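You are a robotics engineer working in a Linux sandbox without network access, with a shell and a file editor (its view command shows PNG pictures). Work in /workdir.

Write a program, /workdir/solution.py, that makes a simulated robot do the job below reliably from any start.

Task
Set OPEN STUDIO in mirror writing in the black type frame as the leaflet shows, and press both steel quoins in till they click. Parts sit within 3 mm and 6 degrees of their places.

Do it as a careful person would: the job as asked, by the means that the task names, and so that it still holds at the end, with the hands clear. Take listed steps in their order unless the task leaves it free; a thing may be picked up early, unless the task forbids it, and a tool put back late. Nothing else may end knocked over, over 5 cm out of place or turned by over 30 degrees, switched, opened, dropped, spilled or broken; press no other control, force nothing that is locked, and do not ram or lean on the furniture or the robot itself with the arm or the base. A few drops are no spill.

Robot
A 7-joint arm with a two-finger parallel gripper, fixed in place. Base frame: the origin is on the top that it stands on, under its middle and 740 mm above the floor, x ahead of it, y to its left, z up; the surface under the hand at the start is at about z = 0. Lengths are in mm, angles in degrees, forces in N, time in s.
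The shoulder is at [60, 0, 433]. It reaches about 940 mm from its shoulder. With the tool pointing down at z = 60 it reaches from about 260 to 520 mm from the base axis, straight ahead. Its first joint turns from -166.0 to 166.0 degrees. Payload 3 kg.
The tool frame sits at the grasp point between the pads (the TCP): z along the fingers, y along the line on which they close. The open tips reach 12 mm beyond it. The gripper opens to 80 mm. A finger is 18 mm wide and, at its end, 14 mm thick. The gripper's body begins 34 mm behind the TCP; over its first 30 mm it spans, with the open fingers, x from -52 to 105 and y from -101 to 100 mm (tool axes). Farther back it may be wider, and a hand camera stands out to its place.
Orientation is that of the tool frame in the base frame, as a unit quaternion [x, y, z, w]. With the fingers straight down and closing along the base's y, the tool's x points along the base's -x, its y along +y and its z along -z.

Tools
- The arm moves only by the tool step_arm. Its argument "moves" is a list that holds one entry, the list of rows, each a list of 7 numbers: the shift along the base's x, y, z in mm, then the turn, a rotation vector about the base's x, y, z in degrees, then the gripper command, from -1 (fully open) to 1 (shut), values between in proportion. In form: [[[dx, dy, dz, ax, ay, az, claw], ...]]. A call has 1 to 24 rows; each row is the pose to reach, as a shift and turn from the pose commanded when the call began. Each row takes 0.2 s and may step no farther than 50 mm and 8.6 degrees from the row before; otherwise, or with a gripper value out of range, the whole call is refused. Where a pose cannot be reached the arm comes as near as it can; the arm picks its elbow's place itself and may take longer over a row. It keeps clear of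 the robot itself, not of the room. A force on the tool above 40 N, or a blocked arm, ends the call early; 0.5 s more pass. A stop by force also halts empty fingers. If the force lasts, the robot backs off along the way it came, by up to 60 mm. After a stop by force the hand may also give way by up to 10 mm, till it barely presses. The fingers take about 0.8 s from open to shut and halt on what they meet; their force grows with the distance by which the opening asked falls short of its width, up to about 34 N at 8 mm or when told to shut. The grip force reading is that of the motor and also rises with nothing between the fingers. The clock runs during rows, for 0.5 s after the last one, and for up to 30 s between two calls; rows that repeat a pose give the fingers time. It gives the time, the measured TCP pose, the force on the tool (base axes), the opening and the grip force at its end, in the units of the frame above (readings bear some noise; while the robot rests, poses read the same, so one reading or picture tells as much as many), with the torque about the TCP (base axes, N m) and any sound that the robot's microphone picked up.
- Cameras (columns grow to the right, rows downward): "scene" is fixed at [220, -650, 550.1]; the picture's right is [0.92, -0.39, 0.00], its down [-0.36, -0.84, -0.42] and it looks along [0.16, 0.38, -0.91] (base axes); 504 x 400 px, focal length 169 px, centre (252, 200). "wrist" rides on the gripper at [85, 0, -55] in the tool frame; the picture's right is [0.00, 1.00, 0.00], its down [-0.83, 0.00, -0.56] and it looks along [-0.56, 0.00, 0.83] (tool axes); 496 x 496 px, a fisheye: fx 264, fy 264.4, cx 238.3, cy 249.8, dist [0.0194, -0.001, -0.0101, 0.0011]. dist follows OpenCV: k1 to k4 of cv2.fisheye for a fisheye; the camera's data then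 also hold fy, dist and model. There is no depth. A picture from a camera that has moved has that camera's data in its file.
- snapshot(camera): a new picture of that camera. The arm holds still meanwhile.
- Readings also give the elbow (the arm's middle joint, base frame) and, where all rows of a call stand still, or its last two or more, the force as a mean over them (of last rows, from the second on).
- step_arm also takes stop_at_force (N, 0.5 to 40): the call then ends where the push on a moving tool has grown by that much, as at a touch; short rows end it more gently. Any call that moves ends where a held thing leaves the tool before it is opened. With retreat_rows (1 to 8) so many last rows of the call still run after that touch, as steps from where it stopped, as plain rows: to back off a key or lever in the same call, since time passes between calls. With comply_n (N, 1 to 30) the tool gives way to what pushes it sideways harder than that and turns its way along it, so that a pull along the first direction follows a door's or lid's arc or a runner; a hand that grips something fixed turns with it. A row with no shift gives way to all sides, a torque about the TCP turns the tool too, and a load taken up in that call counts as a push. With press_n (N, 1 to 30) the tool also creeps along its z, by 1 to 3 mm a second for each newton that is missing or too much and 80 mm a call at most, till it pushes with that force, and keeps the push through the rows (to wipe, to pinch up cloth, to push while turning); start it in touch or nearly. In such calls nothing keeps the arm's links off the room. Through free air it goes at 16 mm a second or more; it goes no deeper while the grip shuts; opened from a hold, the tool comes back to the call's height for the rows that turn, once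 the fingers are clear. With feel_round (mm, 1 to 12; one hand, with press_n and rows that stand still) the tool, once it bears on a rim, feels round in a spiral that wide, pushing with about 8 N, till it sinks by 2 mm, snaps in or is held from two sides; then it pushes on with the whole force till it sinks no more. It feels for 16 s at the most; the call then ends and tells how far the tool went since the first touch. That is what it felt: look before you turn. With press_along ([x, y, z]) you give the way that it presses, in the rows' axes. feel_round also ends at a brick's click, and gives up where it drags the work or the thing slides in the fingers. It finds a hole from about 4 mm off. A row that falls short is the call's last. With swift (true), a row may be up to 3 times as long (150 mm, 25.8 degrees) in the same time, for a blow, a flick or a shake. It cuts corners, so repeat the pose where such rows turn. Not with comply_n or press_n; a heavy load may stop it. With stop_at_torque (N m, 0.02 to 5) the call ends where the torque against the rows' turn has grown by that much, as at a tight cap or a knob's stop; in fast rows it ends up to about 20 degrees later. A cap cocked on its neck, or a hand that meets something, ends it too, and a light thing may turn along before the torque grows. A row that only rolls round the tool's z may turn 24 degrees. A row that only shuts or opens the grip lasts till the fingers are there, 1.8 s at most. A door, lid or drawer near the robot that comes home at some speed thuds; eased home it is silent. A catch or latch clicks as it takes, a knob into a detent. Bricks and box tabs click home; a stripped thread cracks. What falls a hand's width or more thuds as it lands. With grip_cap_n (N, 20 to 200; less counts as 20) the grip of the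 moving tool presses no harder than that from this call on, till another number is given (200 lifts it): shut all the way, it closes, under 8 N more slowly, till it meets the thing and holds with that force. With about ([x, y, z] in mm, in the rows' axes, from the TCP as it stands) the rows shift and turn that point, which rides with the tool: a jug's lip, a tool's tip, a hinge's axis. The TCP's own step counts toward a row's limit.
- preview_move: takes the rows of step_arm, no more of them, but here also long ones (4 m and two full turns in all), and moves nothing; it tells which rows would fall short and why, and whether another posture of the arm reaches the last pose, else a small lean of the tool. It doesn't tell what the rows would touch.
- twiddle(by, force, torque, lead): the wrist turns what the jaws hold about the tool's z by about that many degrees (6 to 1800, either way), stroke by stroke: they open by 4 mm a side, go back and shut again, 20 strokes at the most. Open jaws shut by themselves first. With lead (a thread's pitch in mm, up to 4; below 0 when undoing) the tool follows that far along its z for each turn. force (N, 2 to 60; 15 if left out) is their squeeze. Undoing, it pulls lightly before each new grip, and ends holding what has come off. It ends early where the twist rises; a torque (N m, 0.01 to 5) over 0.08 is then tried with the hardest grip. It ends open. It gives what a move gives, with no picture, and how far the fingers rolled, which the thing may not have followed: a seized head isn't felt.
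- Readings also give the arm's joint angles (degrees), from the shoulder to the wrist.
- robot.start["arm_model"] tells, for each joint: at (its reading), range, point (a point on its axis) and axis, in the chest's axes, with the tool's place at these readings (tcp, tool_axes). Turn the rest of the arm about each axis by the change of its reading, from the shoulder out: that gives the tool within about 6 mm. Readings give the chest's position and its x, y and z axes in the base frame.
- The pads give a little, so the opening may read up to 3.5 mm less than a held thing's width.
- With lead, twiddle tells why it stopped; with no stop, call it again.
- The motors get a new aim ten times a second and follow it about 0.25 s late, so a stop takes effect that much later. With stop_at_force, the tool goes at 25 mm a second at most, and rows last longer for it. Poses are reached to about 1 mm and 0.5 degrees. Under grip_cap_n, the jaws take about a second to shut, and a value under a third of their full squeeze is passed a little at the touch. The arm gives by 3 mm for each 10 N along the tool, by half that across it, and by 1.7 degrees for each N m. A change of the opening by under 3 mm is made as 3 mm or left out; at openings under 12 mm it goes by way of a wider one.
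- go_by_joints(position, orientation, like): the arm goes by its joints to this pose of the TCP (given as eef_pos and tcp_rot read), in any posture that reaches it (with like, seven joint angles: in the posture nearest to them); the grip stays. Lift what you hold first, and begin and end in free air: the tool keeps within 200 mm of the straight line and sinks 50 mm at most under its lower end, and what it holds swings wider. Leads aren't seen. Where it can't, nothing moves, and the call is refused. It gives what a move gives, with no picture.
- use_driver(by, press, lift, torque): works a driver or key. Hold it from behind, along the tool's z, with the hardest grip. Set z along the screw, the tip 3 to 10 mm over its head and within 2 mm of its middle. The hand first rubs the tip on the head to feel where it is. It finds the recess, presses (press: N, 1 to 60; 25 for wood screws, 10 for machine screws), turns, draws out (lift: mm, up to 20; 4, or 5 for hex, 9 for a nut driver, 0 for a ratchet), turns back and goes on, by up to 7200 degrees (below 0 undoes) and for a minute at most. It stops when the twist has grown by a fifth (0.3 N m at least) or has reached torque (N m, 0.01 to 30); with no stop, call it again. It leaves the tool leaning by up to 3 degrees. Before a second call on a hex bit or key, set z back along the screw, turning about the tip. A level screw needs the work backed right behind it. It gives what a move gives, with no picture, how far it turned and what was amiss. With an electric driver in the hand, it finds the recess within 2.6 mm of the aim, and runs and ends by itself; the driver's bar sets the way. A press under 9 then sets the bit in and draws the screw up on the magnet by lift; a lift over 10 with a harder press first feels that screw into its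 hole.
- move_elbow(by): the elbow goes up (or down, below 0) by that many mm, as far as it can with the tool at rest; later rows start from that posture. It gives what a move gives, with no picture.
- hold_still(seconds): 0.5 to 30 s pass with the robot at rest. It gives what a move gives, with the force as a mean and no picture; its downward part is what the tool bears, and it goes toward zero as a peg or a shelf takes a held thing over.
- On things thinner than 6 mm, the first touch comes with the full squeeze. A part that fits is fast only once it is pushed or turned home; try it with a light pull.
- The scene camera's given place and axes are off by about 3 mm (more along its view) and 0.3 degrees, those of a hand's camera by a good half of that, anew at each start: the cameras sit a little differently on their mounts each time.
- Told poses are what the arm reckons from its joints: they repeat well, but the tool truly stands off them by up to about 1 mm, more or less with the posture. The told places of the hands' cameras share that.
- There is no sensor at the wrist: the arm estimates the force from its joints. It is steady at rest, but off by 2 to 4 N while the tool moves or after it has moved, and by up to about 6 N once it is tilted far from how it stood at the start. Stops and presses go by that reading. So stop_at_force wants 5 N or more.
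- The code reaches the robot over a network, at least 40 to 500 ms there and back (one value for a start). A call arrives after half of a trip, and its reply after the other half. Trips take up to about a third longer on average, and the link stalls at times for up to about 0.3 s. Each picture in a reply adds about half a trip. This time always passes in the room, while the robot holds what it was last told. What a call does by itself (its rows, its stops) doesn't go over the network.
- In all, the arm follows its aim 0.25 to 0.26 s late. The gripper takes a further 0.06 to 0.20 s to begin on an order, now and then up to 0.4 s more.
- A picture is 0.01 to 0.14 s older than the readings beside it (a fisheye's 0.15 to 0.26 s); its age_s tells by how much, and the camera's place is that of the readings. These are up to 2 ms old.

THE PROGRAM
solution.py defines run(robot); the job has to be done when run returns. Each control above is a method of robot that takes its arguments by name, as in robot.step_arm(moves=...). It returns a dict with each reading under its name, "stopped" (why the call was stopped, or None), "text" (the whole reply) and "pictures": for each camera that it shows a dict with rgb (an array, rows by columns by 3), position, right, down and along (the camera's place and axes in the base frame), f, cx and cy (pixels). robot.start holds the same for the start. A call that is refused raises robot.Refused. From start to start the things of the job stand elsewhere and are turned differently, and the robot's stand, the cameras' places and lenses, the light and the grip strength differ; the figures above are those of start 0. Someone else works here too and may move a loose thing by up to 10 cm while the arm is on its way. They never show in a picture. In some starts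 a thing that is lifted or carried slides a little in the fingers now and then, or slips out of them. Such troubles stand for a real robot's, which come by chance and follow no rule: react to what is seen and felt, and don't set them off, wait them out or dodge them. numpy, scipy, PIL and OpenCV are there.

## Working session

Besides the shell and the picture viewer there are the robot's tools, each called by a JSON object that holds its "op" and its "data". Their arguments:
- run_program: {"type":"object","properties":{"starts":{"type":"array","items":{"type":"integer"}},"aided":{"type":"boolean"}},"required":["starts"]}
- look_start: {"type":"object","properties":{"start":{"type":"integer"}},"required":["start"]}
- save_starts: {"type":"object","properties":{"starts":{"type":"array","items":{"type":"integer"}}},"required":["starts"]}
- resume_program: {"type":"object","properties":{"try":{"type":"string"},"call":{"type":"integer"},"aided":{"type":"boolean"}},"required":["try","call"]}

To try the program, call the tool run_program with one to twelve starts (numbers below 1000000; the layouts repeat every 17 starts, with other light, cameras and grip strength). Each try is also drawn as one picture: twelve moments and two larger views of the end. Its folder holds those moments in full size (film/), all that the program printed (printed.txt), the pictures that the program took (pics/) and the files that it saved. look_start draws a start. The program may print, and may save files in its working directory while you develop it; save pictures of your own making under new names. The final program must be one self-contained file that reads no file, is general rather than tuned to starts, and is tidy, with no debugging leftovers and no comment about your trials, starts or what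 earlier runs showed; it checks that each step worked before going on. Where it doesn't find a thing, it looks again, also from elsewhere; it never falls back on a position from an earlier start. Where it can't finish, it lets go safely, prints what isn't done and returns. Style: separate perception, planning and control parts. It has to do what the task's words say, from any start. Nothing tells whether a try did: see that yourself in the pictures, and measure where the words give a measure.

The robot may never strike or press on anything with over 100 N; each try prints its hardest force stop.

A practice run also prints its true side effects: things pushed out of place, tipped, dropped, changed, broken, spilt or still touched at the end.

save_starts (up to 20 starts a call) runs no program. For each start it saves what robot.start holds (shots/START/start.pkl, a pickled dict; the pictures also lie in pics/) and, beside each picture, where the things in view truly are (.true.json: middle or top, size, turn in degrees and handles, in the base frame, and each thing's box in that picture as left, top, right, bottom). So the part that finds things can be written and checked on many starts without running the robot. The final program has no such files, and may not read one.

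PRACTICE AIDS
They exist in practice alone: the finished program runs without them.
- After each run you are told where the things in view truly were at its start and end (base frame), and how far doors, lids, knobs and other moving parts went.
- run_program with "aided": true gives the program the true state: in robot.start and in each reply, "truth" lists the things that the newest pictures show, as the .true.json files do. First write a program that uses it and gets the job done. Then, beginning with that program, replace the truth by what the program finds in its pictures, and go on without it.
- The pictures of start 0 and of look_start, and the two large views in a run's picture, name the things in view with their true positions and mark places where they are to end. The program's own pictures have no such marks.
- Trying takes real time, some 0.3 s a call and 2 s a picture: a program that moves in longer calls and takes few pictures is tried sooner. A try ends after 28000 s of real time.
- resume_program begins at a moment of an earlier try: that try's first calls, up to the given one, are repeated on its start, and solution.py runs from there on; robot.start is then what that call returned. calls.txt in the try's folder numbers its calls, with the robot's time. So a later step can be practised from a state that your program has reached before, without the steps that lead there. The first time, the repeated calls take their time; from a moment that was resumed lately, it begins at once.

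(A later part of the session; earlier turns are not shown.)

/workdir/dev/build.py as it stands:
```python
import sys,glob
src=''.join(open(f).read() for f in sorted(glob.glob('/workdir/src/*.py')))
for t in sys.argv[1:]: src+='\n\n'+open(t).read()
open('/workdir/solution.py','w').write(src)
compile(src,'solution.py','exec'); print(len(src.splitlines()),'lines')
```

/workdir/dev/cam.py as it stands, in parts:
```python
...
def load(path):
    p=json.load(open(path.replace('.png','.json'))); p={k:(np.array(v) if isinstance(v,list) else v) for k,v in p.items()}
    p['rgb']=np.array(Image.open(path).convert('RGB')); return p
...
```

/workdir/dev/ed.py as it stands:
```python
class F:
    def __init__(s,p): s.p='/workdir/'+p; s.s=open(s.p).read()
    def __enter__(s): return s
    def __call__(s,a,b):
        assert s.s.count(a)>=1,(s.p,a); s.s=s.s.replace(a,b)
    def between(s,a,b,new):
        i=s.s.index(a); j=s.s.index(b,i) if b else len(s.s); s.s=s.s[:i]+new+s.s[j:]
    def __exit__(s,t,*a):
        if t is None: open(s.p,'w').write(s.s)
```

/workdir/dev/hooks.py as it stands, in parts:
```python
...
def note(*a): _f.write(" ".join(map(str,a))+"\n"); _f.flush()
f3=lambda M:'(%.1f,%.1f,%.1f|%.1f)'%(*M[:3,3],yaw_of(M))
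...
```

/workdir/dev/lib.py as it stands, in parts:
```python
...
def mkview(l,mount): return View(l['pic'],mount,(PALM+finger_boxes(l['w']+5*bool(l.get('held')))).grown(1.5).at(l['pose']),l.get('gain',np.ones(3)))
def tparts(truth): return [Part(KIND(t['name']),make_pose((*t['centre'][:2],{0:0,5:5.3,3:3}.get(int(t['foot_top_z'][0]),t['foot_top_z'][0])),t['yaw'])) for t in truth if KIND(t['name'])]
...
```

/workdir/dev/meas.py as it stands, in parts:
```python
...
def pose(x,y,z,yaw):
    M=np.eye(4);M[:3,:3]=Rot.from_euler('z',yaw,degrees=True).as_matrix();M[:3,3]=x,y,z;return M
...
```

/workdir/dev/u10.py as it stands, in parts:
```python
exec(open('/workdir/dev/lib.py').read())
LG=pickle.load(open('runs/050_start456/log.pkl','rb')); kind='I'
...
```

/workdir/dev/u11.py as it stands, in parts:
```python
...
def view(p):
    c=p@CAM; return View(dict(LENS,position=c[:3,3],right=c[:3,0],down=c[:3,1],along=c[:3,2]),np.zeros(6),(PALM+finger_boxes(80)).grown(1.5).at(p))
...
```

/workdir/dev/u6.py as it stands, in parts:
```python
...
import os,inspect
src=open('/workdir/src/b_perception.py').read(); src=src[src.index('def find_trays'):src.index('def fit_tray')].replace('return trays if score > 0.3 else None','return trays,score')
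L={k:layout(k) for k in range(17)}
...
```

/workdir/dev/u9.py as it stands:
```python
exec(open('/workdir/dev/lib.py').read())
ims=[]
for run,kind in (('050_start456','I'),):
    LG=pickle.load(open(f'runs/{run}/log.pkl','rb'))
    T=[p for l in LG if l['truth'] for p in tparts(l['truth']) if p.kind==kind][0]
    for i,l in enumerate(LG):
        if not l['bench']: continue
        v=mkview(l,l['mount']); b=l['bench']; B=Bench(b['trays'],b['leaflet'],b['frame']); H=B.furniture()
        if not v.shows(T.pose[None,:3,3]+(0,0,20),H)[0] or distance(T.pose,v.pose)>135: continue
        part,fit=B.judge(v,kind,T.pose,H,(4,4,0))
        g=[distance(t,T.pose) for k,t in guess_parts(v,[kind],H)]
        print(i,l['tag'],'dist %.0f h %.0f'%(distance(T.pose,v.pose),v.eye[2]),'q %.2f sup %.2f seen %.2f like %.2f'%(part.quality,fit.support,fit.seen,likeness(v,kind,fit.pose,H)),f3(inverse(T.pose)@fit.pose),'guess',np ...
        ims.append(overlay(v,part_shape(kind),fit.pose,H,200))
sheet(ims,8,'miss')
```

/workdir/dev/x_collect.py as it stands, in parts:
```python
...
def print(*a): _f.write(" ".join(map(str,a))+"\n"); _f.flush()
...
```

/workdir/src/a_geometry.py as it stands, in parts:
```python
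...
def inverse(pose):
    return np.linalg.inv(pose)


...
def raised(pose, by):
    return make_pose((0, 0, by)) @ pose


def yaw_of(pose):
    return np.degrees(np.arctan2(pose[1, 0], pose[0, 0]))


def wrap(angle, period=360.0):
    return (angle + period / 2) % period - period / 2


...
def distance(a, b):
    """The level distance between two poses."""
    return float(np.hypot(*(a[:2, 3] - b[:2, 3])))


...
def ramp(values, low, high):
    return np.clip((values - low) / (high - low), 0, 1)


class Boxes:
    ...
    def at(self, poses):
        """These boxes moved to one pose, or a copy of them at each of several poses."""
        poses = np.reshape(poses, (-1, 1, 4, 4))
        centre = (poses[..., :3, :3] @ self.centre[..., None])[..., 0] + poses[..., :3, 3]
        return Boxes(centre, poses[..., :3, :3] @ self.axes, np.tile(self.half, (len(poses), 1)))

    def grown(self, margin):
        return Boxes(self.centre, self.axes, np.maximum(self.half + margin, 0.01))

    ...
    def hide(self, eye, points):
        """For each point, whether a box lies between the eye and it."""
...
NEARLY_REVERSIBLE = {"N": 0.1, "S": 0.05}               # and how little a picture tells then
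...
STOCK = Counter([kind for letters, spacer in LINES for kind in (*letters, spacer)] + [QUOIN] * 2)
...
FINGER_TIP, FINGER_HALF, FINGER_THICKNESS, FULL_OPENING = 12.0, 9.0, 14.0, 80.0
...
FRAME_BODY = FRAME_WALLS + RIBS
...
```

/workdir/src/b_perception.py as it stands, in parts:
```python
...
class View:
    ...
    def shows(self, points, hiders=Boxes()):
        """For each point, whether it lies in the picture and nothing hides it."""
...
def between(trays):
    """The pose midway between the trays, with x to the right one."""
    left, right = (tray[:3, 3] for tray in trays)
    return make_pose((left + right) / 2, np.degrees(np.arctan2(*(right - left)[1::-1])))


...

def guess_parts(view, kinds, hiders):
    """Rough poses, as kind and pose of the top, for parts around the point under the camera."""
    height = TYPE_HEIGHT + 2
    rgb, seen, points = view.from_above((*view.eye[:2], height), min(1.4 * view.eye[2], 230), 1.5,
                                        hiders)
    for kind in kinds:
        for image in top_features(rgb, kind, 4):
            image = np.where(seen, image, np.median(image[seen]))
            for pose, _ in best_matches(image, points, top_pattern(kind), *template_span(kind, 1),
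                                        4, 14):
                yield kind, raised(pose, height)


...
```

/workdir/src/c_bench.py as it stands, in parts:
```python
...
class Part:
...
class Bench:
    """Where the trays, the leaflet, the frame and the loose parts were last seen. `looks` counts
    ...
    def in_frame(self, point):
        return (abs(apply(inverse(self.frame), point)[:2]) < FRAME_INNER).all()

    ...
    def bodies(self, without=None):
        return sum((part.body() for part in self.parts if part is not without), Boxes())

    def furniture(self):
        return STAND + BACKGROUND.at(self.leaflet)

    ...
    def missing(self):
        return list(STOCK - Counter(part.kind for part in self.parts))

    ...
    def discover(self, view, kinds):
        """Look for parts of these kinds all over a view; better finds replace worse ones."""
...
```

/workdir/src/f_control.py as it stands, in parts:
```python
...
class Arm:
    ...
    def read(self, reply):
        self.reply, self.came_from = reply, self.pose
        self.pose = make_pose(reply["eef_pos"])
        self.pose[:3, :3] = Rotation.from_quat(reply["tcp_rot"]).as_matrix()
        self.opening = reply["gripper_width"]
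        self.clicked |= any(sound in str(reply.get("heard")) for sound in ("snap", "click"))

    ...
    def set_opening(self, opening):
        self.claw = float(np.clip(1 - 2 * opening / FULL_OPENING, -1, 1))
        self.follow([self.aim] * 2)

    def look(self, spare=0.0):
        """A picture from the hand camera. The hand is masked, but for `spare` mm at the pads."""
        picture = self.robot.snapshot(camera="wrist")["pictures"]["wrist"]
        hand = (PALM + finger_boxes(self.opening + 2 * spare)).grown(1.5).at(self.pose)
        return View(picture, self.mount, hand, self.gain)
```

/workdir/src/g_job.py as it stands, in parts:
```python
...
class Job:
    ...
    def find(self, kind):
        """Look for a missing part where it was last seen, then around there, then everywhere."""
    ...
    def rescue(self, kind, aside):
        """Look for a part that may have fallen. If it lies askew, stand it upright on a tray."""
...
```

```bash
cd /workdir; cat > /tmp/e.py <<'E'
exec(open('/workdir/dev/ed.py').read())
with F('src/c_bench.py') as f:
    f("""        self.looks += np.all([view.shows(self.spots + (x, y, 0), hiders)
                              for x, y in product((-30, 30), repeat=2)], 0) & (
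            np.hypot(*(self.spots - view.eye)[:, :2].T) < view.eye[2])
""","""        self.looks += ramp(np.hypot(*(self.spots - view.eye)[:, :2].T) / view.eye[2], 0.7, 0.2)
""")
    f("""    for each of some `spots` how often it was in view; the fewer, the more it is worth a look.""",
      """    how often each of some `spots` was seen from above; the fewer, the more it is worth a look.""")
with F('src/g_job.py') as f:
    f("""        bench = self.bench
        for attempt in range(40):
            self.arm.set_opening(FULL_OPENING)
            if attempt % 8 == 0:
                for fallen in set(bench.missing()) & set(bench.last_seen):
                    self.rescue(fallen, (15, 35, -10, 55, 0)[attempt // 8])
""","""        bench, asides = self.bench, [15, 35, -10, 55, 0]
        for attempt in range(SEARCH_LOOKS):
            self.arm.set_opening(FULL_OPENING)
            if attempt % 8 == 0 and attempt // 8 < len(asides):
                for fallen in set(bench.missing()) & set(bench.last_seen):
                    self.rescue(fallen, asides[attempt // 8])
""")
    f("STEPS_PER_PLACE = 30\n","STEPS_PER_PLACE, SEARCH_LOOKS = 30, 90\n")
E
python3 /tmp/e.py; cat > dev/x_exp.py <<'E'
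def _sf(j):
    note('SURVEYED',j.bench.missing())
    while j.bench.missing(): j.find(j.bench.missing()[0])
    note('FOUND',*['%s%s%.2f'%(p.kind[:2],f3(p.pose),p.quality) for p in j.bench.parts if p.kind in 'IU'])
Job.set_forme=_sf
E
python3 dev/build.py dev/hooks.py dev/x_exp.py
```

```text
2376 lines
```

{"op": "run_program", "data": {"starts": [456,119,643], "aided": true}}

```text
start 456: the program ran to its end; ended at 106 s after 41 calls; force stops 0; side effects: none; picture: runs/051_start456/film.png
truly, at the start (base frame, mm): type frame middle [99.0, 534.0, 9.0], turned 44.0 degrees; leaf block middle [-25.0, 421.0, 17.0], turned 45.0 degrees; letter o block middle [-81.0, 364.0, 17.0], turned 44.0 degrees; letter p block middle [-6.0, 317.0, 17.0], turned 0.0 degrees; letter e block middle [-81.0, 477.0, 17.0], turned 49.0 degrees; letter n block middle [-138.0, 421.0, 17.0], turned 40.0 degrees; leaf block middle [290.0, 615.0, 17.0], turned 45.0 degrees; letter s block middle [32.0, 364.0, 17.0], turned 49.0 degrees; letter t block middle [-138.0, 308.0, 17.0], turned 41.0 degrees; letter u block middle [423.0, 629.0, 12.0], turned -67.0 degrees; letter d block middle [-194.0, 364.0, 17.0], turned 46.0 degrees; letter i block middle [-81.0, 251.0, 17.0], turned 40.0 degrees; letter o block middle [404.0, 730.0, 17.0], turned 163.0 degrees; narrow spacer bar middle [290.0, 707.0, 13.0], turned 45.0 degrees; wide spacer bar middle [255.0, 742.0, 13.0], turned 45.0 degrees; spring quoin middle [177.0, 742.0, 14.0], turned 45.0 degrees
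truly, at the end (base frame, mm): type frame middle [99.0, 534.0, 9.0], turned 44.0 degrees; leaf block middle [-25.0, 421.0, 17.0], turned 45.0 degrees; letter o block middle [-81.0, 364.0, 17.0], turned 44.0 degrees; letter p block middle [-6.0, 317.0, 17.0], turned 0.0 degrees; letter e block middle [-81.0, 477.0, 17.0], turned 49.0 degrees; letter n block middle [-138.0, 421.0, 17.0], turned 40.0 degrees; leaf block middle [290.0, 615.0, 17.0], turned 45.0 degrees; letter s block middle [32.0, 364.0, 17.0], turned 49.0 degrees; letter t block middle [-138.0, 308.0, 17.0], turned 41.0 degrees; letter u block middle [423.0, 629.0, 12.0], turned -67.0 degrees; letter d block middle [-194.0, 364.0, 17.0], turned 46.0 degrees; letter i block middle [-81.0, 251.0, 17.0], turned 40.0 degrees; letter o block middle [404.0, 730.0, 17.0], turned 163.0 degrees; narrow spacer bar middle [290.0, 707.0, 13.0], turned 45.0 degrees; wide spacer bar middle [255.0, 742.0, 13.0], turned 45.0 degrees; spring quoin middle [177.0, 742.0, 14.0], turned 45.0 degrees
Not done: leaf, O, P, E, N, leaf, narrow spacer, S, T, U, D, I, O, wide spacer, quoin, quoin

start 119: the program ran to its end; ended at 154 s after 57 calls; force stops 0; side effects: none; picture: runs/051_start119/film.png
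truly, at the start (base frame, mm): type frame middle [311.0, -456.0, 9.0], turned -89.0 degrees; leaf block middle [321.0, -280.0, 17.0], turned -90.0 degrees; letter o block middle [321.0, -200.0, 17.0], turned -91.0 degrees; letter p block middle [241.0, -201.0, 17.0], turned -94.0 degrees; letter e block middle [401.0, -280.0, 17.0], turned -86.0 degrees; letter n block middle [401.0, -200.0, 17.0], turned -95.0 degrees; leaf block middle [230.0, -640.0, 17.0], turned -90.0 degrees; letter s block middle [241.0, -281.0, 17.0], turned -86.0 degrees; letter t block middle [321.0, -120.0, 17.0], turned -94.0 degrees; letter u block middle [105.0, -710.0, 12.0], turned 114.0 degrees; letter d block middle [401.0, -120.0, 17.0], turned -89.0 degrees; letter i block middle [165.0, -210.0, 12.0], turned 157.0 degrees; letter o block middle [230.0, -760.0, 17.0], turned -91.0 degrees; narrow spacer bar middle [295.0, -705.0, 13.0], turned -90.0 degrees; wide spacer bar middle [345.0, -705.0, 13.0], turned -90.0 degrees; spring quoin middle [400.0, -650.0, 14.0], turned -90.0 degrees
truly, at the end (base frame, mm): type frame middle [311.0, -456.0, 9.0], turned -89.0 degrees; leaf block middle [321.0, -280.0, 17.0], turned -90.0 degrees; letter o block middle [321.0, -200.0, 17.0], turned -91.0 degrees; letter p block middle [241.0, -201.0, 17.0], turned -94.0 degrees; letter e block middle [401.0, -280.0, 17.0], turned -86.0 degrees; letter n block middle [401.0, -200.0, 17.0], turned -95.0 degrees; leaf block middle [230.0, -640.0, 17.0], turned -90.0 degrees; letter s block middle [241.0, -281.0, 17.0], turned -86.0 degrees; letter u block middle [105.0, -710.0, 12.0], turned 114.0 degrees; letter i block middle [165.0, -210.0, 12.0], turned 157.0 degrees; letter o block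 middle [230.0, -760.0, 17.0], turned -91.0 degrees; narrow spacer bar middle [295.0, -705.0, 13.0], turned -90.0 degrees; wide spacer bar middle [345.0, -705.0, 13.0], turned -90.0 degrees; spring quoin middle [400.0, -650.0, 14.0], turned -90.0 degrees; spring quoin middle [400.0, -740.0, 14.0], turned -90.0 degrees; spacer tray middle [315.0, -725.0, 6.0], turned -90.0 degrees
Not done: leaf, O, P, E, N, leaf, narrow spacer, S, T, U, D, I, O, wide spacer, quoin, quoin

start 643: the program ran to its end; ended at 575 s after 434 calls; force stops 0; side effects: none; picture: runs/051_start643/film.png
truly, at the start (base frame, mm): type frame middle [99.0, 534.0, 9.0], turned 44.0 degrees; leaf block middle [-25.0, 421.0, 17.0], turned 45.0 degrees; letter o block middle [-81.0, 364.0, 17.0], turned 44.0 degrees; letter p block middle [-6.0, 317.0, 17.0], turned 0.0 degrees; letter e block middle [-81.0, 477.0, 17.0], turned 49.0 degrees; letter n block middle [-138.0, 421.0, 17.0], turned 40.0 degrees; leaf block middle [290.0, 615.0, 17.0], turned 45.0 degrees; letter s block middle [32.0, 364.0, 17.0], turned 49.0 degrees; letter t block middle [-138.0, 308.0, 17.0], turned 41.0 degrees; letter u block middle [423.0, 629.0, 12.0], turned -67.0 degrees; letter d block middle [-194.0, 364.0, 17.0], turned 46.0 degrees; letter i block middle [-81.0, 251.0, 17.0], turned 40.0 degrees; letter o block middle [404.0, 730.0, 17.0], turned 163.0 degrees; narrow spacer bar middle [290.0, 707.0, 13.0], turned 45.0 degrees; wide spacer bar middle [255.0, 742.0, 13.0], turned 45.0 degrees; spring quoin middle [177.0, 742.0, 14.0], turned 45.0 degrees
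truly, at the end (base frame, mm): type frame middle [99.0, 534.0, 9.0], turned 44.0 degrees; leaf block middle [-25.0, 421.0, 17.0], turned 45.0 degrees; letter o block middle [-81.0, 364.0, 17.0], turned 44.0 degrees; letter p block middle [-6.0, 317.0, 17.0], turned 0.0 degrees; letter e block middle [-81.0, 477.0, 17.0], turned 49.0 degrees; letter n block middle [-138.0, 421.0, 17.0], turned 40.0 degrees; leaf block middle [290.0, 615.0, 17.0], turned 45.0 degrees; letter s block middle [32.0, 364.0, 17.0], turned 49.0 degrees; letter t block middle [-138.0, 308.0, 17.0], turned 41.0 degrees; letter u block middle [423.0, 629.0, 12.0], turned -67.0 degrees; letter d block middle [-194.0, 364.0, 17.0], turned 46.0 degrees; letter i block middle [-81.0, 251.0, 17.0], turned 40.0 degrees; letter o block middle [404.0, 730.0, 17.0], turned 163.0 degrees; narrow spacer bar middle [290.0, 707.0, 13.0], turned 45.0 degrees; wide spacer bar middle [255.0, 742.0, 13.0], turned 45.0 degrees; spring quoin middle [177.0, 742.0, 14.0], turned 45.0 degrees
Stopped: no I part was found.
Not done: leaf, O, P, E, N, leaf, narrow spacer, S, T, U, D, I, O, wide spacer, quoin, quoin
```

```bash
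cd /workdir; python3 dev/build.py; N=$(ls -d runs/*_start643 | tail -1 | cut -c6-8); for d in runs/${N}_*; do echo == $d $(grep -c " snap " $d/dev.txt); grep -E "FOUND|SURVEYED|TROUBLE|CRASH" $d/dev.txt | cut -c1-150 | head -6; done
```

```text
2278 lines
== runs/051_start119 15
SURVEYED []
FOUND I(166.4,-207.9,0.0|156.9)0.91 U(106.8,-708.7,0.0|114.4)0.65
== runs/051_start456 10
SURVEYED []
FOUND U(425.1,628.1,0.0|-66.9)0.88 I(-79.9,251.4,5.3|40.1)0.75
== runs/051_start643 76
SURVEYED ['I']
TROUBLE no I part was found
```

```bash
cd /workdir; sed -i "s/050_start456/051_start643/" dev/u9.py; OMP_NUM_THREADS=1 python3 dev/u9.py | cut -c1-170; grep -n '"I":' -A1 src/a_geometry.py; grep -n "BLOCK_DEPTH.*=" src/a_geometry.py | head -2
```

```text
6 visit/search_at dist 99 h 215 q 0.70 sup 1.00 seen 1.00 like 0.70 (-1.3,0.1,-0.1|0.7) guess [226.  81. 242. 227.] []
10 visit/search_at dist 5 h 215 q 0.55 sup 0.89 seen 1.00 like 0.62 (-1.7,0.7,-0.0|0.6) guess [242.  83. 242. 160.] []
32 visit/search_at dist 102 h 214 q 0.65 sup 0.99 seen 1.00 like 0.65 (-1.0,0.2,-0.1|0.1) guess [254. 242. 232.  81.] []
46 visit/search_at dist 24 h 214 q 0.70 sup 1.00 seen 1.00 like 0.70 (-1.2,1.1,-0.1|0.5) guess [ 83. 225. 232. 218.] []
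59 visit/search_at dist 100 h 214 q 0.65 sup 0.96 seen 1.00 like 0.68 (-1.1,0.2,-0.1|0.7) guess [104.  81. 183. 161.] []
64 visit/search_at dist 6 h 214 q 0.42 sup 0.75 seen 1.00 like 0.55 (-1.8,0.3,-0.0|0.4) guess [ 81. 242. 162. 162.] []
166:    "I": (14.0, ["-3.9,19 3.9,19 3.9,-19 -3.9,-19"]),
167-}
134:BLOCK_DEPTH, BODY_HEIGHT, TYPE_HEIGHT = 42.0, 20.0, 23.0
```

View /workdir/v/miss.png

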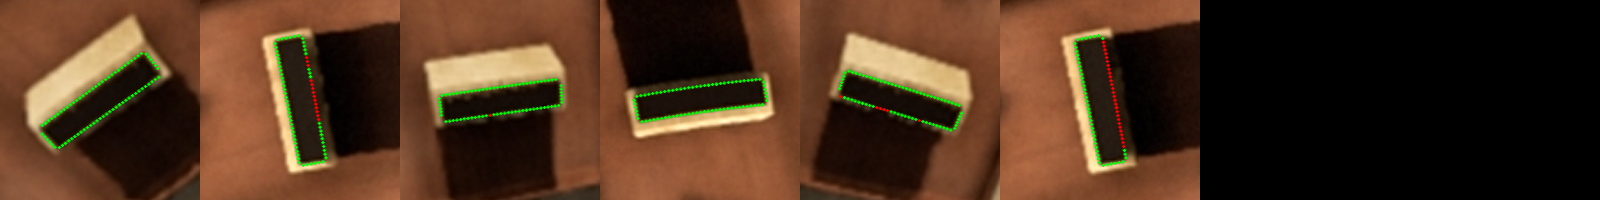

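```bash
cd /workdir; cat > dev/u12.py <<'E'
exec(open('/workdir/dev/lib.py').read())
src=open('/workdir/src/b_perception.py').read(); exec(src[src.index('def guess_parts'):src.index('# ====',src.index('def guess_parts'))].replace('4, 14)','40, 14)'))
for run in ('051_start643','050_start456'):
    LG=pickle.load(open(f'runs/{run}/log.pkl','rb')); kind='I'
    T=[p for l in LG if l['truth'] for p in tparts(l['truth']) if p.kind==kind][0]
    for i,l in enumerate(LG):
        if not l['bench'] or 'search_at' not in l['tag']: continue
        v=mkview(l,l['mount']); b=l['bench']; B=Bench(b['trays'],b['leaflet'],b['frame']); H=B.furniture(); B.parts=[Part(*p) for p in b['parts']]
        if not v.shows(T.pose[None,:3,3]+(0,0,20),H)[0] or distance(T.pose,v.pose)>170: continue
        G=[t for k,t in guess_parts(v,[kind],H)]; d=np.array([distance(t,T.pose) for t in G]); k=int(np.argmax(d<8)) if (d<8).any() else -1
        free=[not B.bodies().grown(4).hide(np.array([*t[:2,3],3000]),t[None,:3,3]*(1,1,0))[0] for t in G]
        t0=time.time(); B.discover(v,[kind]); 
        print(run,i,'dist %.0f'%distance(T.pose,v.pose),'rank',k,'among free',sum(free[:k]),'off %.1f'%d[k],'%.0f'%wrap(yaw_of(G[k])-yaw_of(T.pose),180),[(f3(inverse(T.pose)@p.pose),round(p.quality,2)) for p in B.parts if p.kind==kind],'%.1fs'%(time.time()-t0))
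E
OMP_NUM_THREADS=1 python3 dev/u12.py | cut -c1-170
```

```text
051_start643 5 dist 163 rank 18 among free 18 off 1.7 -2 [('(-1.1,0.1,0.0|-0.2)', np.float64(0.7))] 0.8s
051_start643 6 dist 99 rank 33 among free 23 off 2.5 5 [('(-1.3,0.1,0.0|0.8)', np.float64(0.7))] 0.9s
051_start643 10 dist 5 rank 5 among free 2 off 1.6 -2 [] 0.8s
051_start643 27 dist 142 rank 6 among free 5 off 1.9 -2 [('(-1.3,0.0,0.0|0.4)', np.float64(0.63))] 0.9s
051_start643 32 dist 102 rank 21 among free 11 off 2.2 -2 [('(-1.0,0.2,0.0|0.0)', np.float64(0.65))] 0.8s
051_start643 46 dist 24 rank 15 among free 9 off 2.6 -2 [('(-1.2,1.1,0.0|0.5)', np.float64(0.7))] 0.8s
051_start643 59 dist 100 rank 14 among free 5 off 2.0 -2 [('(-1.1,0.2,0.0|0.6)', np.float64(0.65))] 0.8s
051_start643 64 dist 6 rank 8 among free 4 off 1.6 -2 [] 1.0s
050_start456 5 dist 167 rank 12 among free 12 off 0.2 -2 [] 1.3s
050_start456 6 dist 110 rank 5 among free 3 off 1.2 -2 [] 1.2s
```

```bash
cd /workdir; cat > /tmp/e.py <<'E'
exec(open('/workdir/dev/ed.py').read())
with F('src/b_perception.py') as f:
    f('''    """Rough poses, as kind and pose of the top, for parts around the point under the camera."""
''','''    """Rough poses, as kind and pose of the top, for parts around the point under the camera.
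    The fewer kinds are sought, the more guesses each gets."""
''')
    f("""                                        4, 14):
                yield kind, raised(pose, height)""","""                                        max(4, 36 // len(kinds)), 14):
                yield kind, raised(pose, height)""")
E
python3 /tmp/e.py; cat > dev/u13.py <<'E'
exec(open('/workdir/dev/lib.py').read())
src=open('/workdir/src/b_perception.py').read(); src=src[src.index('def guess_parts'):src.index('# ====',src.index('def guess_parts'))]
half=int(sys.argv[1]); C=Counter(); rng=np.random.default_rng(half)
for run in (sorted(glob.glob('runs/049_*'))+['runs/051_start643','runs/051_start119'])[half::2]:
    LG=pickle.load(open(f'{run}/log.pkl','rb')); T=[]
    for l in LG:
        for p in tparts(l['truth'] or []):
            if all(distance(p.pose,q.pose)>5 for q in T): T.append(p)
    S=[l for l in LG if l['bench'] and 'search_at' in l['tag']]; fin=LG[-1]['bench']
    for l in [S[i] for i in rng.permutation(len(S))[:20 if '643' in run else 4]]:
        v=mkview(l,l['mount'])
        for kind in ['I',*rng.choice([k for k in STOCK if k!='I'],3,replace=False)]:
            for n in ('4','36'):
                exec(src.replace('max(4, 36 // len(kinds))',n))
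                B=Bench(fin['trays'],fin['leaflet'],fin['frame']); B.parts=[Part(p.kind,p.pose,.75) for p in T if p.kind!=kind]; t0=time.time()
                B.discover(v,[kind]); C[n,'s']+=round(time.time()-t0,1)
                for p in B.parts:
                    if p.kind==kind:
                        ok=any(q.kind==kind and distance(p.pose,q.pose)<8 for q in T); C[n,'TP' if ok else 'FP']+=1
                        if not ok: print(run,n,kind,f3(p.pose),'%.2f'%p.quality,'F',f3(inverse(B.frame)@p.pose),'M',f3(inverse(between(B.trays))@p.pose),flush=True)
            C['tests']+=1
print(C)
E
export OMP_NUM_THREADS=1; (timeout 570 python3 dev/u13.py 0 > ua.txt 2>&1 & timeout 570 python3 dev/u13.py 1 > ub.txt 2>&1; wait); cat ua.txt ub.txt | cut -c1-200 | tail -30
```

```text
runs/049_start118 36 I (625.3,-193.6,0.0|107.1) 0.60 F (-102.1,-71.4,-0.0|-0.9) M (117.6,-7.7,-0.0|152.0)
runs/049_start118 4 quoin (808.3,-239.5,5.3|135.2) 0.87 F (-202.3,-231.2,5.3|27.2) M (279.6,88.9,5.3|-179.9)
runs/049_start118 36 quoin (808.3,-239.5,5.3|135.2) 0.87 F (-202.3,-231.2,5.3|27.2) M (279.6,88.9,5.3|-179.9)
runs/049_start118 4 quoin (807.4,-239.3,5.3|135.3) 0.88 F (-201.9,-230.4,5.3|27.3) M (278.8,88.5,5.3|-179.8)
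runs/049_start118 36 quoin (807.4,-239.3,5.3|135.3) 0.88 F (-201.9,-230.4,5.3|27.3) M (278.8,88.5,5.3|-179.8)
runs/049_start456 4 wide spacer (-34.7,502.0,0.0|134.8) 0.61 F (-120.1,69.8,0.0|91.5) M (-131.7,67.1,0.0|90.1)
runs/049_start456 36 wide spacer (-34.7,502.0,0.0|134.8) 0.61 F (-120.1,69.8,0.0|91.5) M (-131.7,67.1,0.0|90.1)
runs/051_start643 36 I (213.6,521.1,0.0|133.7) 0.64 F (75.9,-89.1,-0.0|90.0) M (72.2,-98.2,-0.0|88.8)
runs/051_start643 4 quoin (240.1,805.8,5.3|44.8) 0.90 F (291.6,98.5,5.3|1.1) M (291.8,84.9,5.3|-0.1)
runs/051_start643 36 quoin (240.1,805.8,5.3|44.8) 0.90 F (291.6,98.5,5.3|1.1) M (291.8,84.9,5.3|-0.1)
runs/051_start643 4 quoin (240.0,806.2,5.3|45.0) 0.80 F (291.8,98.8,5.3|1.3) M (292.0,85.2,5.3|0.2)
runs/051_start643 36 quoin (240.0,806.2,5.3|45.0) 0.80 F (291.8,98.8,5.3|1.3) M (292.0,85.2,5.3|0.2)
runs/051_start643 4 quoin (239.0,806.1,5.3|45.4) 0.89 F (291.1,99.5,5.3|1.7) M (291.3,85.9,5.3|0.5)
runs/051_start643 36 quoin (239.0,806.1,5.3|45.4) 0.89 F (291.1,99.5,5.3|1.7) M (291.3,85.9,5.3|0.5)
Counter({('36', 's'): 384.2, 'tests': 160, ('4', 's'): 112.30000000000004, ('36', 'TP'): 68, ('4', 'TP'): 64, ('36', 'FP'): 8, ('4', 'FP'): 6})
runs/049_start119 36 quoin (487.9,-29.8,0.0|125.9) 0.56 F (-422.3,181.8,0.0|-145.0) M (-431.5,163.4,0.0|-143.5)
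runs/049_start147 36 I (309.3,78.6,0.0|150.8) 0.59 F (-84.3,-90.9,-0.0|91.1) M (100.5,-41.2,0.0|-164.3)
runs/049_start147 4 quoin (522.5,42.4,5.3|134.9) 0.76 F (-7.9,-293.3,5.3|75.2) M (277.2,83.4,5.3|179.7)
runs/049_start147 36 quoin (522.5,42.4,5.3|134.9) 0.76 F (-7.9,-293.3,5.3|75.2) M (277.2,83.4,5.3|179.7)
runs/049_start320 4 quoin (239.0,804.7,5.3|45.0) 0.77 F (290.5,98.3,5.3|1.2) M (278.6,86.4,5.3|-0.1)
runs/049_start320 36 quoin (239.0,804.7,5.3|45.0) 0.77 F (290.5,98.3,5.3|1.2) M (278.6,86.4,5.3|-0.1)
runs/049_start745 4 wide spacer (26.7,407.9,5.3|134.9) 0.55 F (-139.8,-41.8,5.3|91.3) M (-154.0,-45.6,5.3|89.8)
runs/049_start745 36 wide spacer (26.7,407.9,5.3|134.9) 0.55 F (-139.8,-41.8,5.3|91.3) M (-154.0,-45.6,5.3|89.8)
Counter({('36', 's'): 241.99999999999994, 'tests': 96, ('4', 's'): 69.8, ('36', 'TP'): 43, ('4', 'TP'): 42, ('36', 'FP'): 5, ('4', 'FP'): 3})
```

```bash
cd /workdir; cat > /tmp/e.py <<'E'
exec(open('/workdir/dev/ed.py').read())
with F('src/c_bench.py') as f:
    f('''    def discover(self, view, kinds):
''','''    def against_frame(self, view, point):
        """Whether a point outside the frame has the frame's dark wall behind it in a view."""
        behind = view.eye + (point - view.eye) * view.eye[2] / (view.eye[2] - point[2])
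        return (not self.in_frame(point)
                and FRAME_BODY.at(self.frame).grown(2).hide(view.eye, behind[None])[0])

    def discover(self, view, kinds):
''')
    f('''            for flip in (0, 180) if kind in NEARLY_REVERSIBLE else (0,):
''','''            if kind == "I" and self.against_frame(view, point):   # that wall looks much the same
                continue
            for flip in (0, 180) if kind in NEARLY_REVERSIBLE else (0,):
''')
E
grep -q against_frame src/c_bench.py || python3 /tmp/e.py; grep -n "def hide" -A14 src/a_geometry.py | cut -c1-110; sed -i "s/for kind in \['I',\*rng.choice(\[k for k in STOCK if k!='I'\],3,replace=False)\]:/for kind in ['I']:/; s/for n in ('4','36'):/for n in ('36',):/; s/:20 if '643' in run else 4\]/:80]/" dev/u13.py; export OMP_NUM_THREADS=1; (timeout 500 python3 dev/u13.py 0 > ua.txt 2>&1 & timeout 500 python3 dev/u13.py 1 > ub.txt 2>&1; wait); cat ua.txt ub.txt | cut -c1-160 | tail -14
```

```text
118:    def hide(self, eye, points):
119-        """For each point, whether a box lies between the eye and it."""
120-        hidden = np.zeros(len(points), bool)
121-        for centre, axes, half in zip(self.centre, self.axes, self.half):
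122-            start, way = (eye - centre) @ axes, (points - eye) @ axes
123-            way[abs(way) < 1e-9] = 1e-9
124-            ends = (-half - start) / way, (half - start) / way
125-            enter, leave = np.minimum(*ends).max(1), np.maximum(*ends).min(1)
126-            hidden |= (enter < leave) & (enter < 1) & (leave > 0)
127-        return hidden
128-
129-
130-# ======================================================================================
131-# The things of the job
132-# ======================================================================================
Counter({('36', 's'): 116.50000000000003, 'tests': 99, ('36', 'TP'): 14})
runs/051_start119 36 I (401.9,145.7,0.0|52.0) 0.60 F (-599.1,98.0,0.0|141.1) M (-606.2,74.9,0.0|142.6)
Counter({('36', 's'): 45.79999999999999, 'tests': 38, ('36', 'TP'): 11, ('36', 'FP'): 1})
```

```bash
cd /workdir && ls && wc -l src/*.py && awk 'length>100' src/*.py | head && cat dev/mk.sh && cat dev/build.py
```

```text
dev
final_033.py
pics
runs
shots
solution.py
src
src_bak1
src_bak2
src_bak3
src_bak4
src_bak5
src_bak6
src_bak7
src_bak8
src_bak9_pre
start0
u3.txt
u6a.txt
u6b.txt
ua.txt
ub.txt
v
   235 src/a_geometry.py
   662 src/b_perception.py
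   189 src/c_bench.py
   179 src/d_planning.py
   413 src/e_planning.py
    94 src/f_control.py
   515 src/g_job.py
  2287 total
#!/bin/bash
# mk.sh first last [wild]: both cores, print only the noteworthy
export OMP_NUM_THREADS=1; m=$(( ($1+$2)/2 ))
timeout 560 python3 /workdir/dev/mock.py $1 $m $3 > /tmp/m1.txt 2>&1 &
timeout 560 python3 /workdir/dev/mock.py $((m+1)) $2 $3 > /tmp/m2.txt 2>&1; wait
cat /tmp/m1.txt /tmp/m2.txt > /tmp/m.txt; grep -v " OK$" /tmp/m.txt | cut -c1-240 | head -12; echo "$(grep -c ' OK' /tmp/m.txt) ok of $(grep -c '^[0-9]* L' /tmp/m.txt)"
import sys,glob
src=''.join(open(f).read() for f in sorted(glob.glob('/workdir/src/*.py')))
for t in sys.argv[1:]: src+='\n\n'+open(t).read()
open('/workdir/solution.py','w').write(src)
compile(src,'solution.py','exec'); print(len(src.splitlines()),'lines')
```

```bash
cd /workdir && python3 dev/build.py && bash dev/mk.sh 0 33; diff -r src src_bak8 | head -200
```

```text
2287 lines
6 L6 36s 477 OK quoin did not click x1;
31 ok of 31
diff -r src/b_perception.py src_bak8/b_perception.py
434,435c434
<         red -= np.median(red[seen])   # takes out the camera's colour cast
<         maps.append(np.where(seen, ramp(red, 0.06, 0.19) * (yellow < 0.6), 0.3))
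---
>         maps.append(np.where(seen, ramp(red, 0.14, 0.27) * (yellow < 0.6), 0.3))
563,564c562
<     """Rough poses, as kind and pose of the top, for parts around the point under the camera.
<     The fewer kinds are sought, the more guesses each gets."""
---
>     """Rough poses, as kind and pose of the top, for parts around the point under the camera."""
572c570
<                                         max(4, 36 // len(kinds)), 14):
---
>                                         4, 14):
diff -r src/c_bench.py src_bak8/c_bench.py
21c21
<     how often each of some `spots` was seen from above; the fewer, the more it is worth a look."""
---
>     for each of some `spots` how often it was in view; the fewer, the more it is worth a look."""
157,162d156
<     def against_frame(self, view, point):
<         """Whether a point outside the frame has the frame's dark wall behind it in a view."""
<         behind = view.eye + (point - view.eye) * view.eye[2] / (view.eye[2] - point[2])
<         return (not self.in_frame(point)
<                 and FRAME_BODY.at(self.frame).grown(2).hide(view.eye, behind[None])[0])
< 
166c160,162
<         self.looks += ramp(np.hypot(*(self.spots - view.eye)[:, :2].T) / view.eye[2], 0.7, 0.2)
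---
>         self.looks += np.all([view.shows(self.spots + (x, y, 0), hiders)
>                               for x, y in product((-30, 30), repeat=2)], 0) & (
>             np.hypot(*(self.spots - view.eye)[:, :2].T) < view.eye[2])
173,174d168
<             if kind == "I" and self.against_frame(view, point):   # that wall looks much the same
<                 continue
diff -r src/d_planning.py src_bak8/d_planning.py
142,151d141
< def ways_round_mast(current):
<     """Routes that free a forearm which is hooked round the mast on the robot's stand: on to the
<     back, in over the shoulder, and out to the front."""
<     for back, reach in product((185, 210), (140, 100)):
<         outside = np.linspace((bearing_of(current), twist_of(current)), (back, 0), 5)
<         yield ([polar_pose(bearing, 500, 400, twist) for bearing, twist in outside]
<                + [polar_pose(bearing, reach, 580, 0) for bearing in (back, 130, 70)]
<                + [polar_pose(70, 440, 400, 0)])
< 
< 
diff -r src/g_job.py src_bak8/g_job.py
13c13
< STEPS_PER_PLACE, SEARCH_LOOKS = 30, 90
---
> STEPS_PER_PLACE = 30
52,61d51
<     def unhook(self):
<         """Lead the arm round the mast if that keeps it from swinging to the front."""
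<         arm = self.arm
<         front = polar_pose(70, 440, 400, twist_of(arm.pose))
<         if bearing_of(arm.pose) > 90 and not arm.can_follow([front]):
<             route = next(filter(arm.can_follow, ways_round_mast(arm.pose)), None)
<             if route and not arm.move(*route):
<                 raise Trouble("the arm did not get round the mast")
<             arm.raise_elbow()
< 
79d68
<         self.unhook()
178,179c167,168
<         bench, asides = self.bench, [15, 35, -10, 55, 0]
<         for attempt in range(SEARCH_LOOKS):
---
>         bench = self.bench
>         for attempt in range(40):
181c170
<             if attempt % 8 == 0 and attempt // 8 < len(asides):
---
>             if attempt % 8 == 0:
183c172
<                     self.rescue(fallen, asides[attempt // 8])
---
>                     self.rescue(fallen, (15, 35, -10, 55, 0)[attempt // 8])
```

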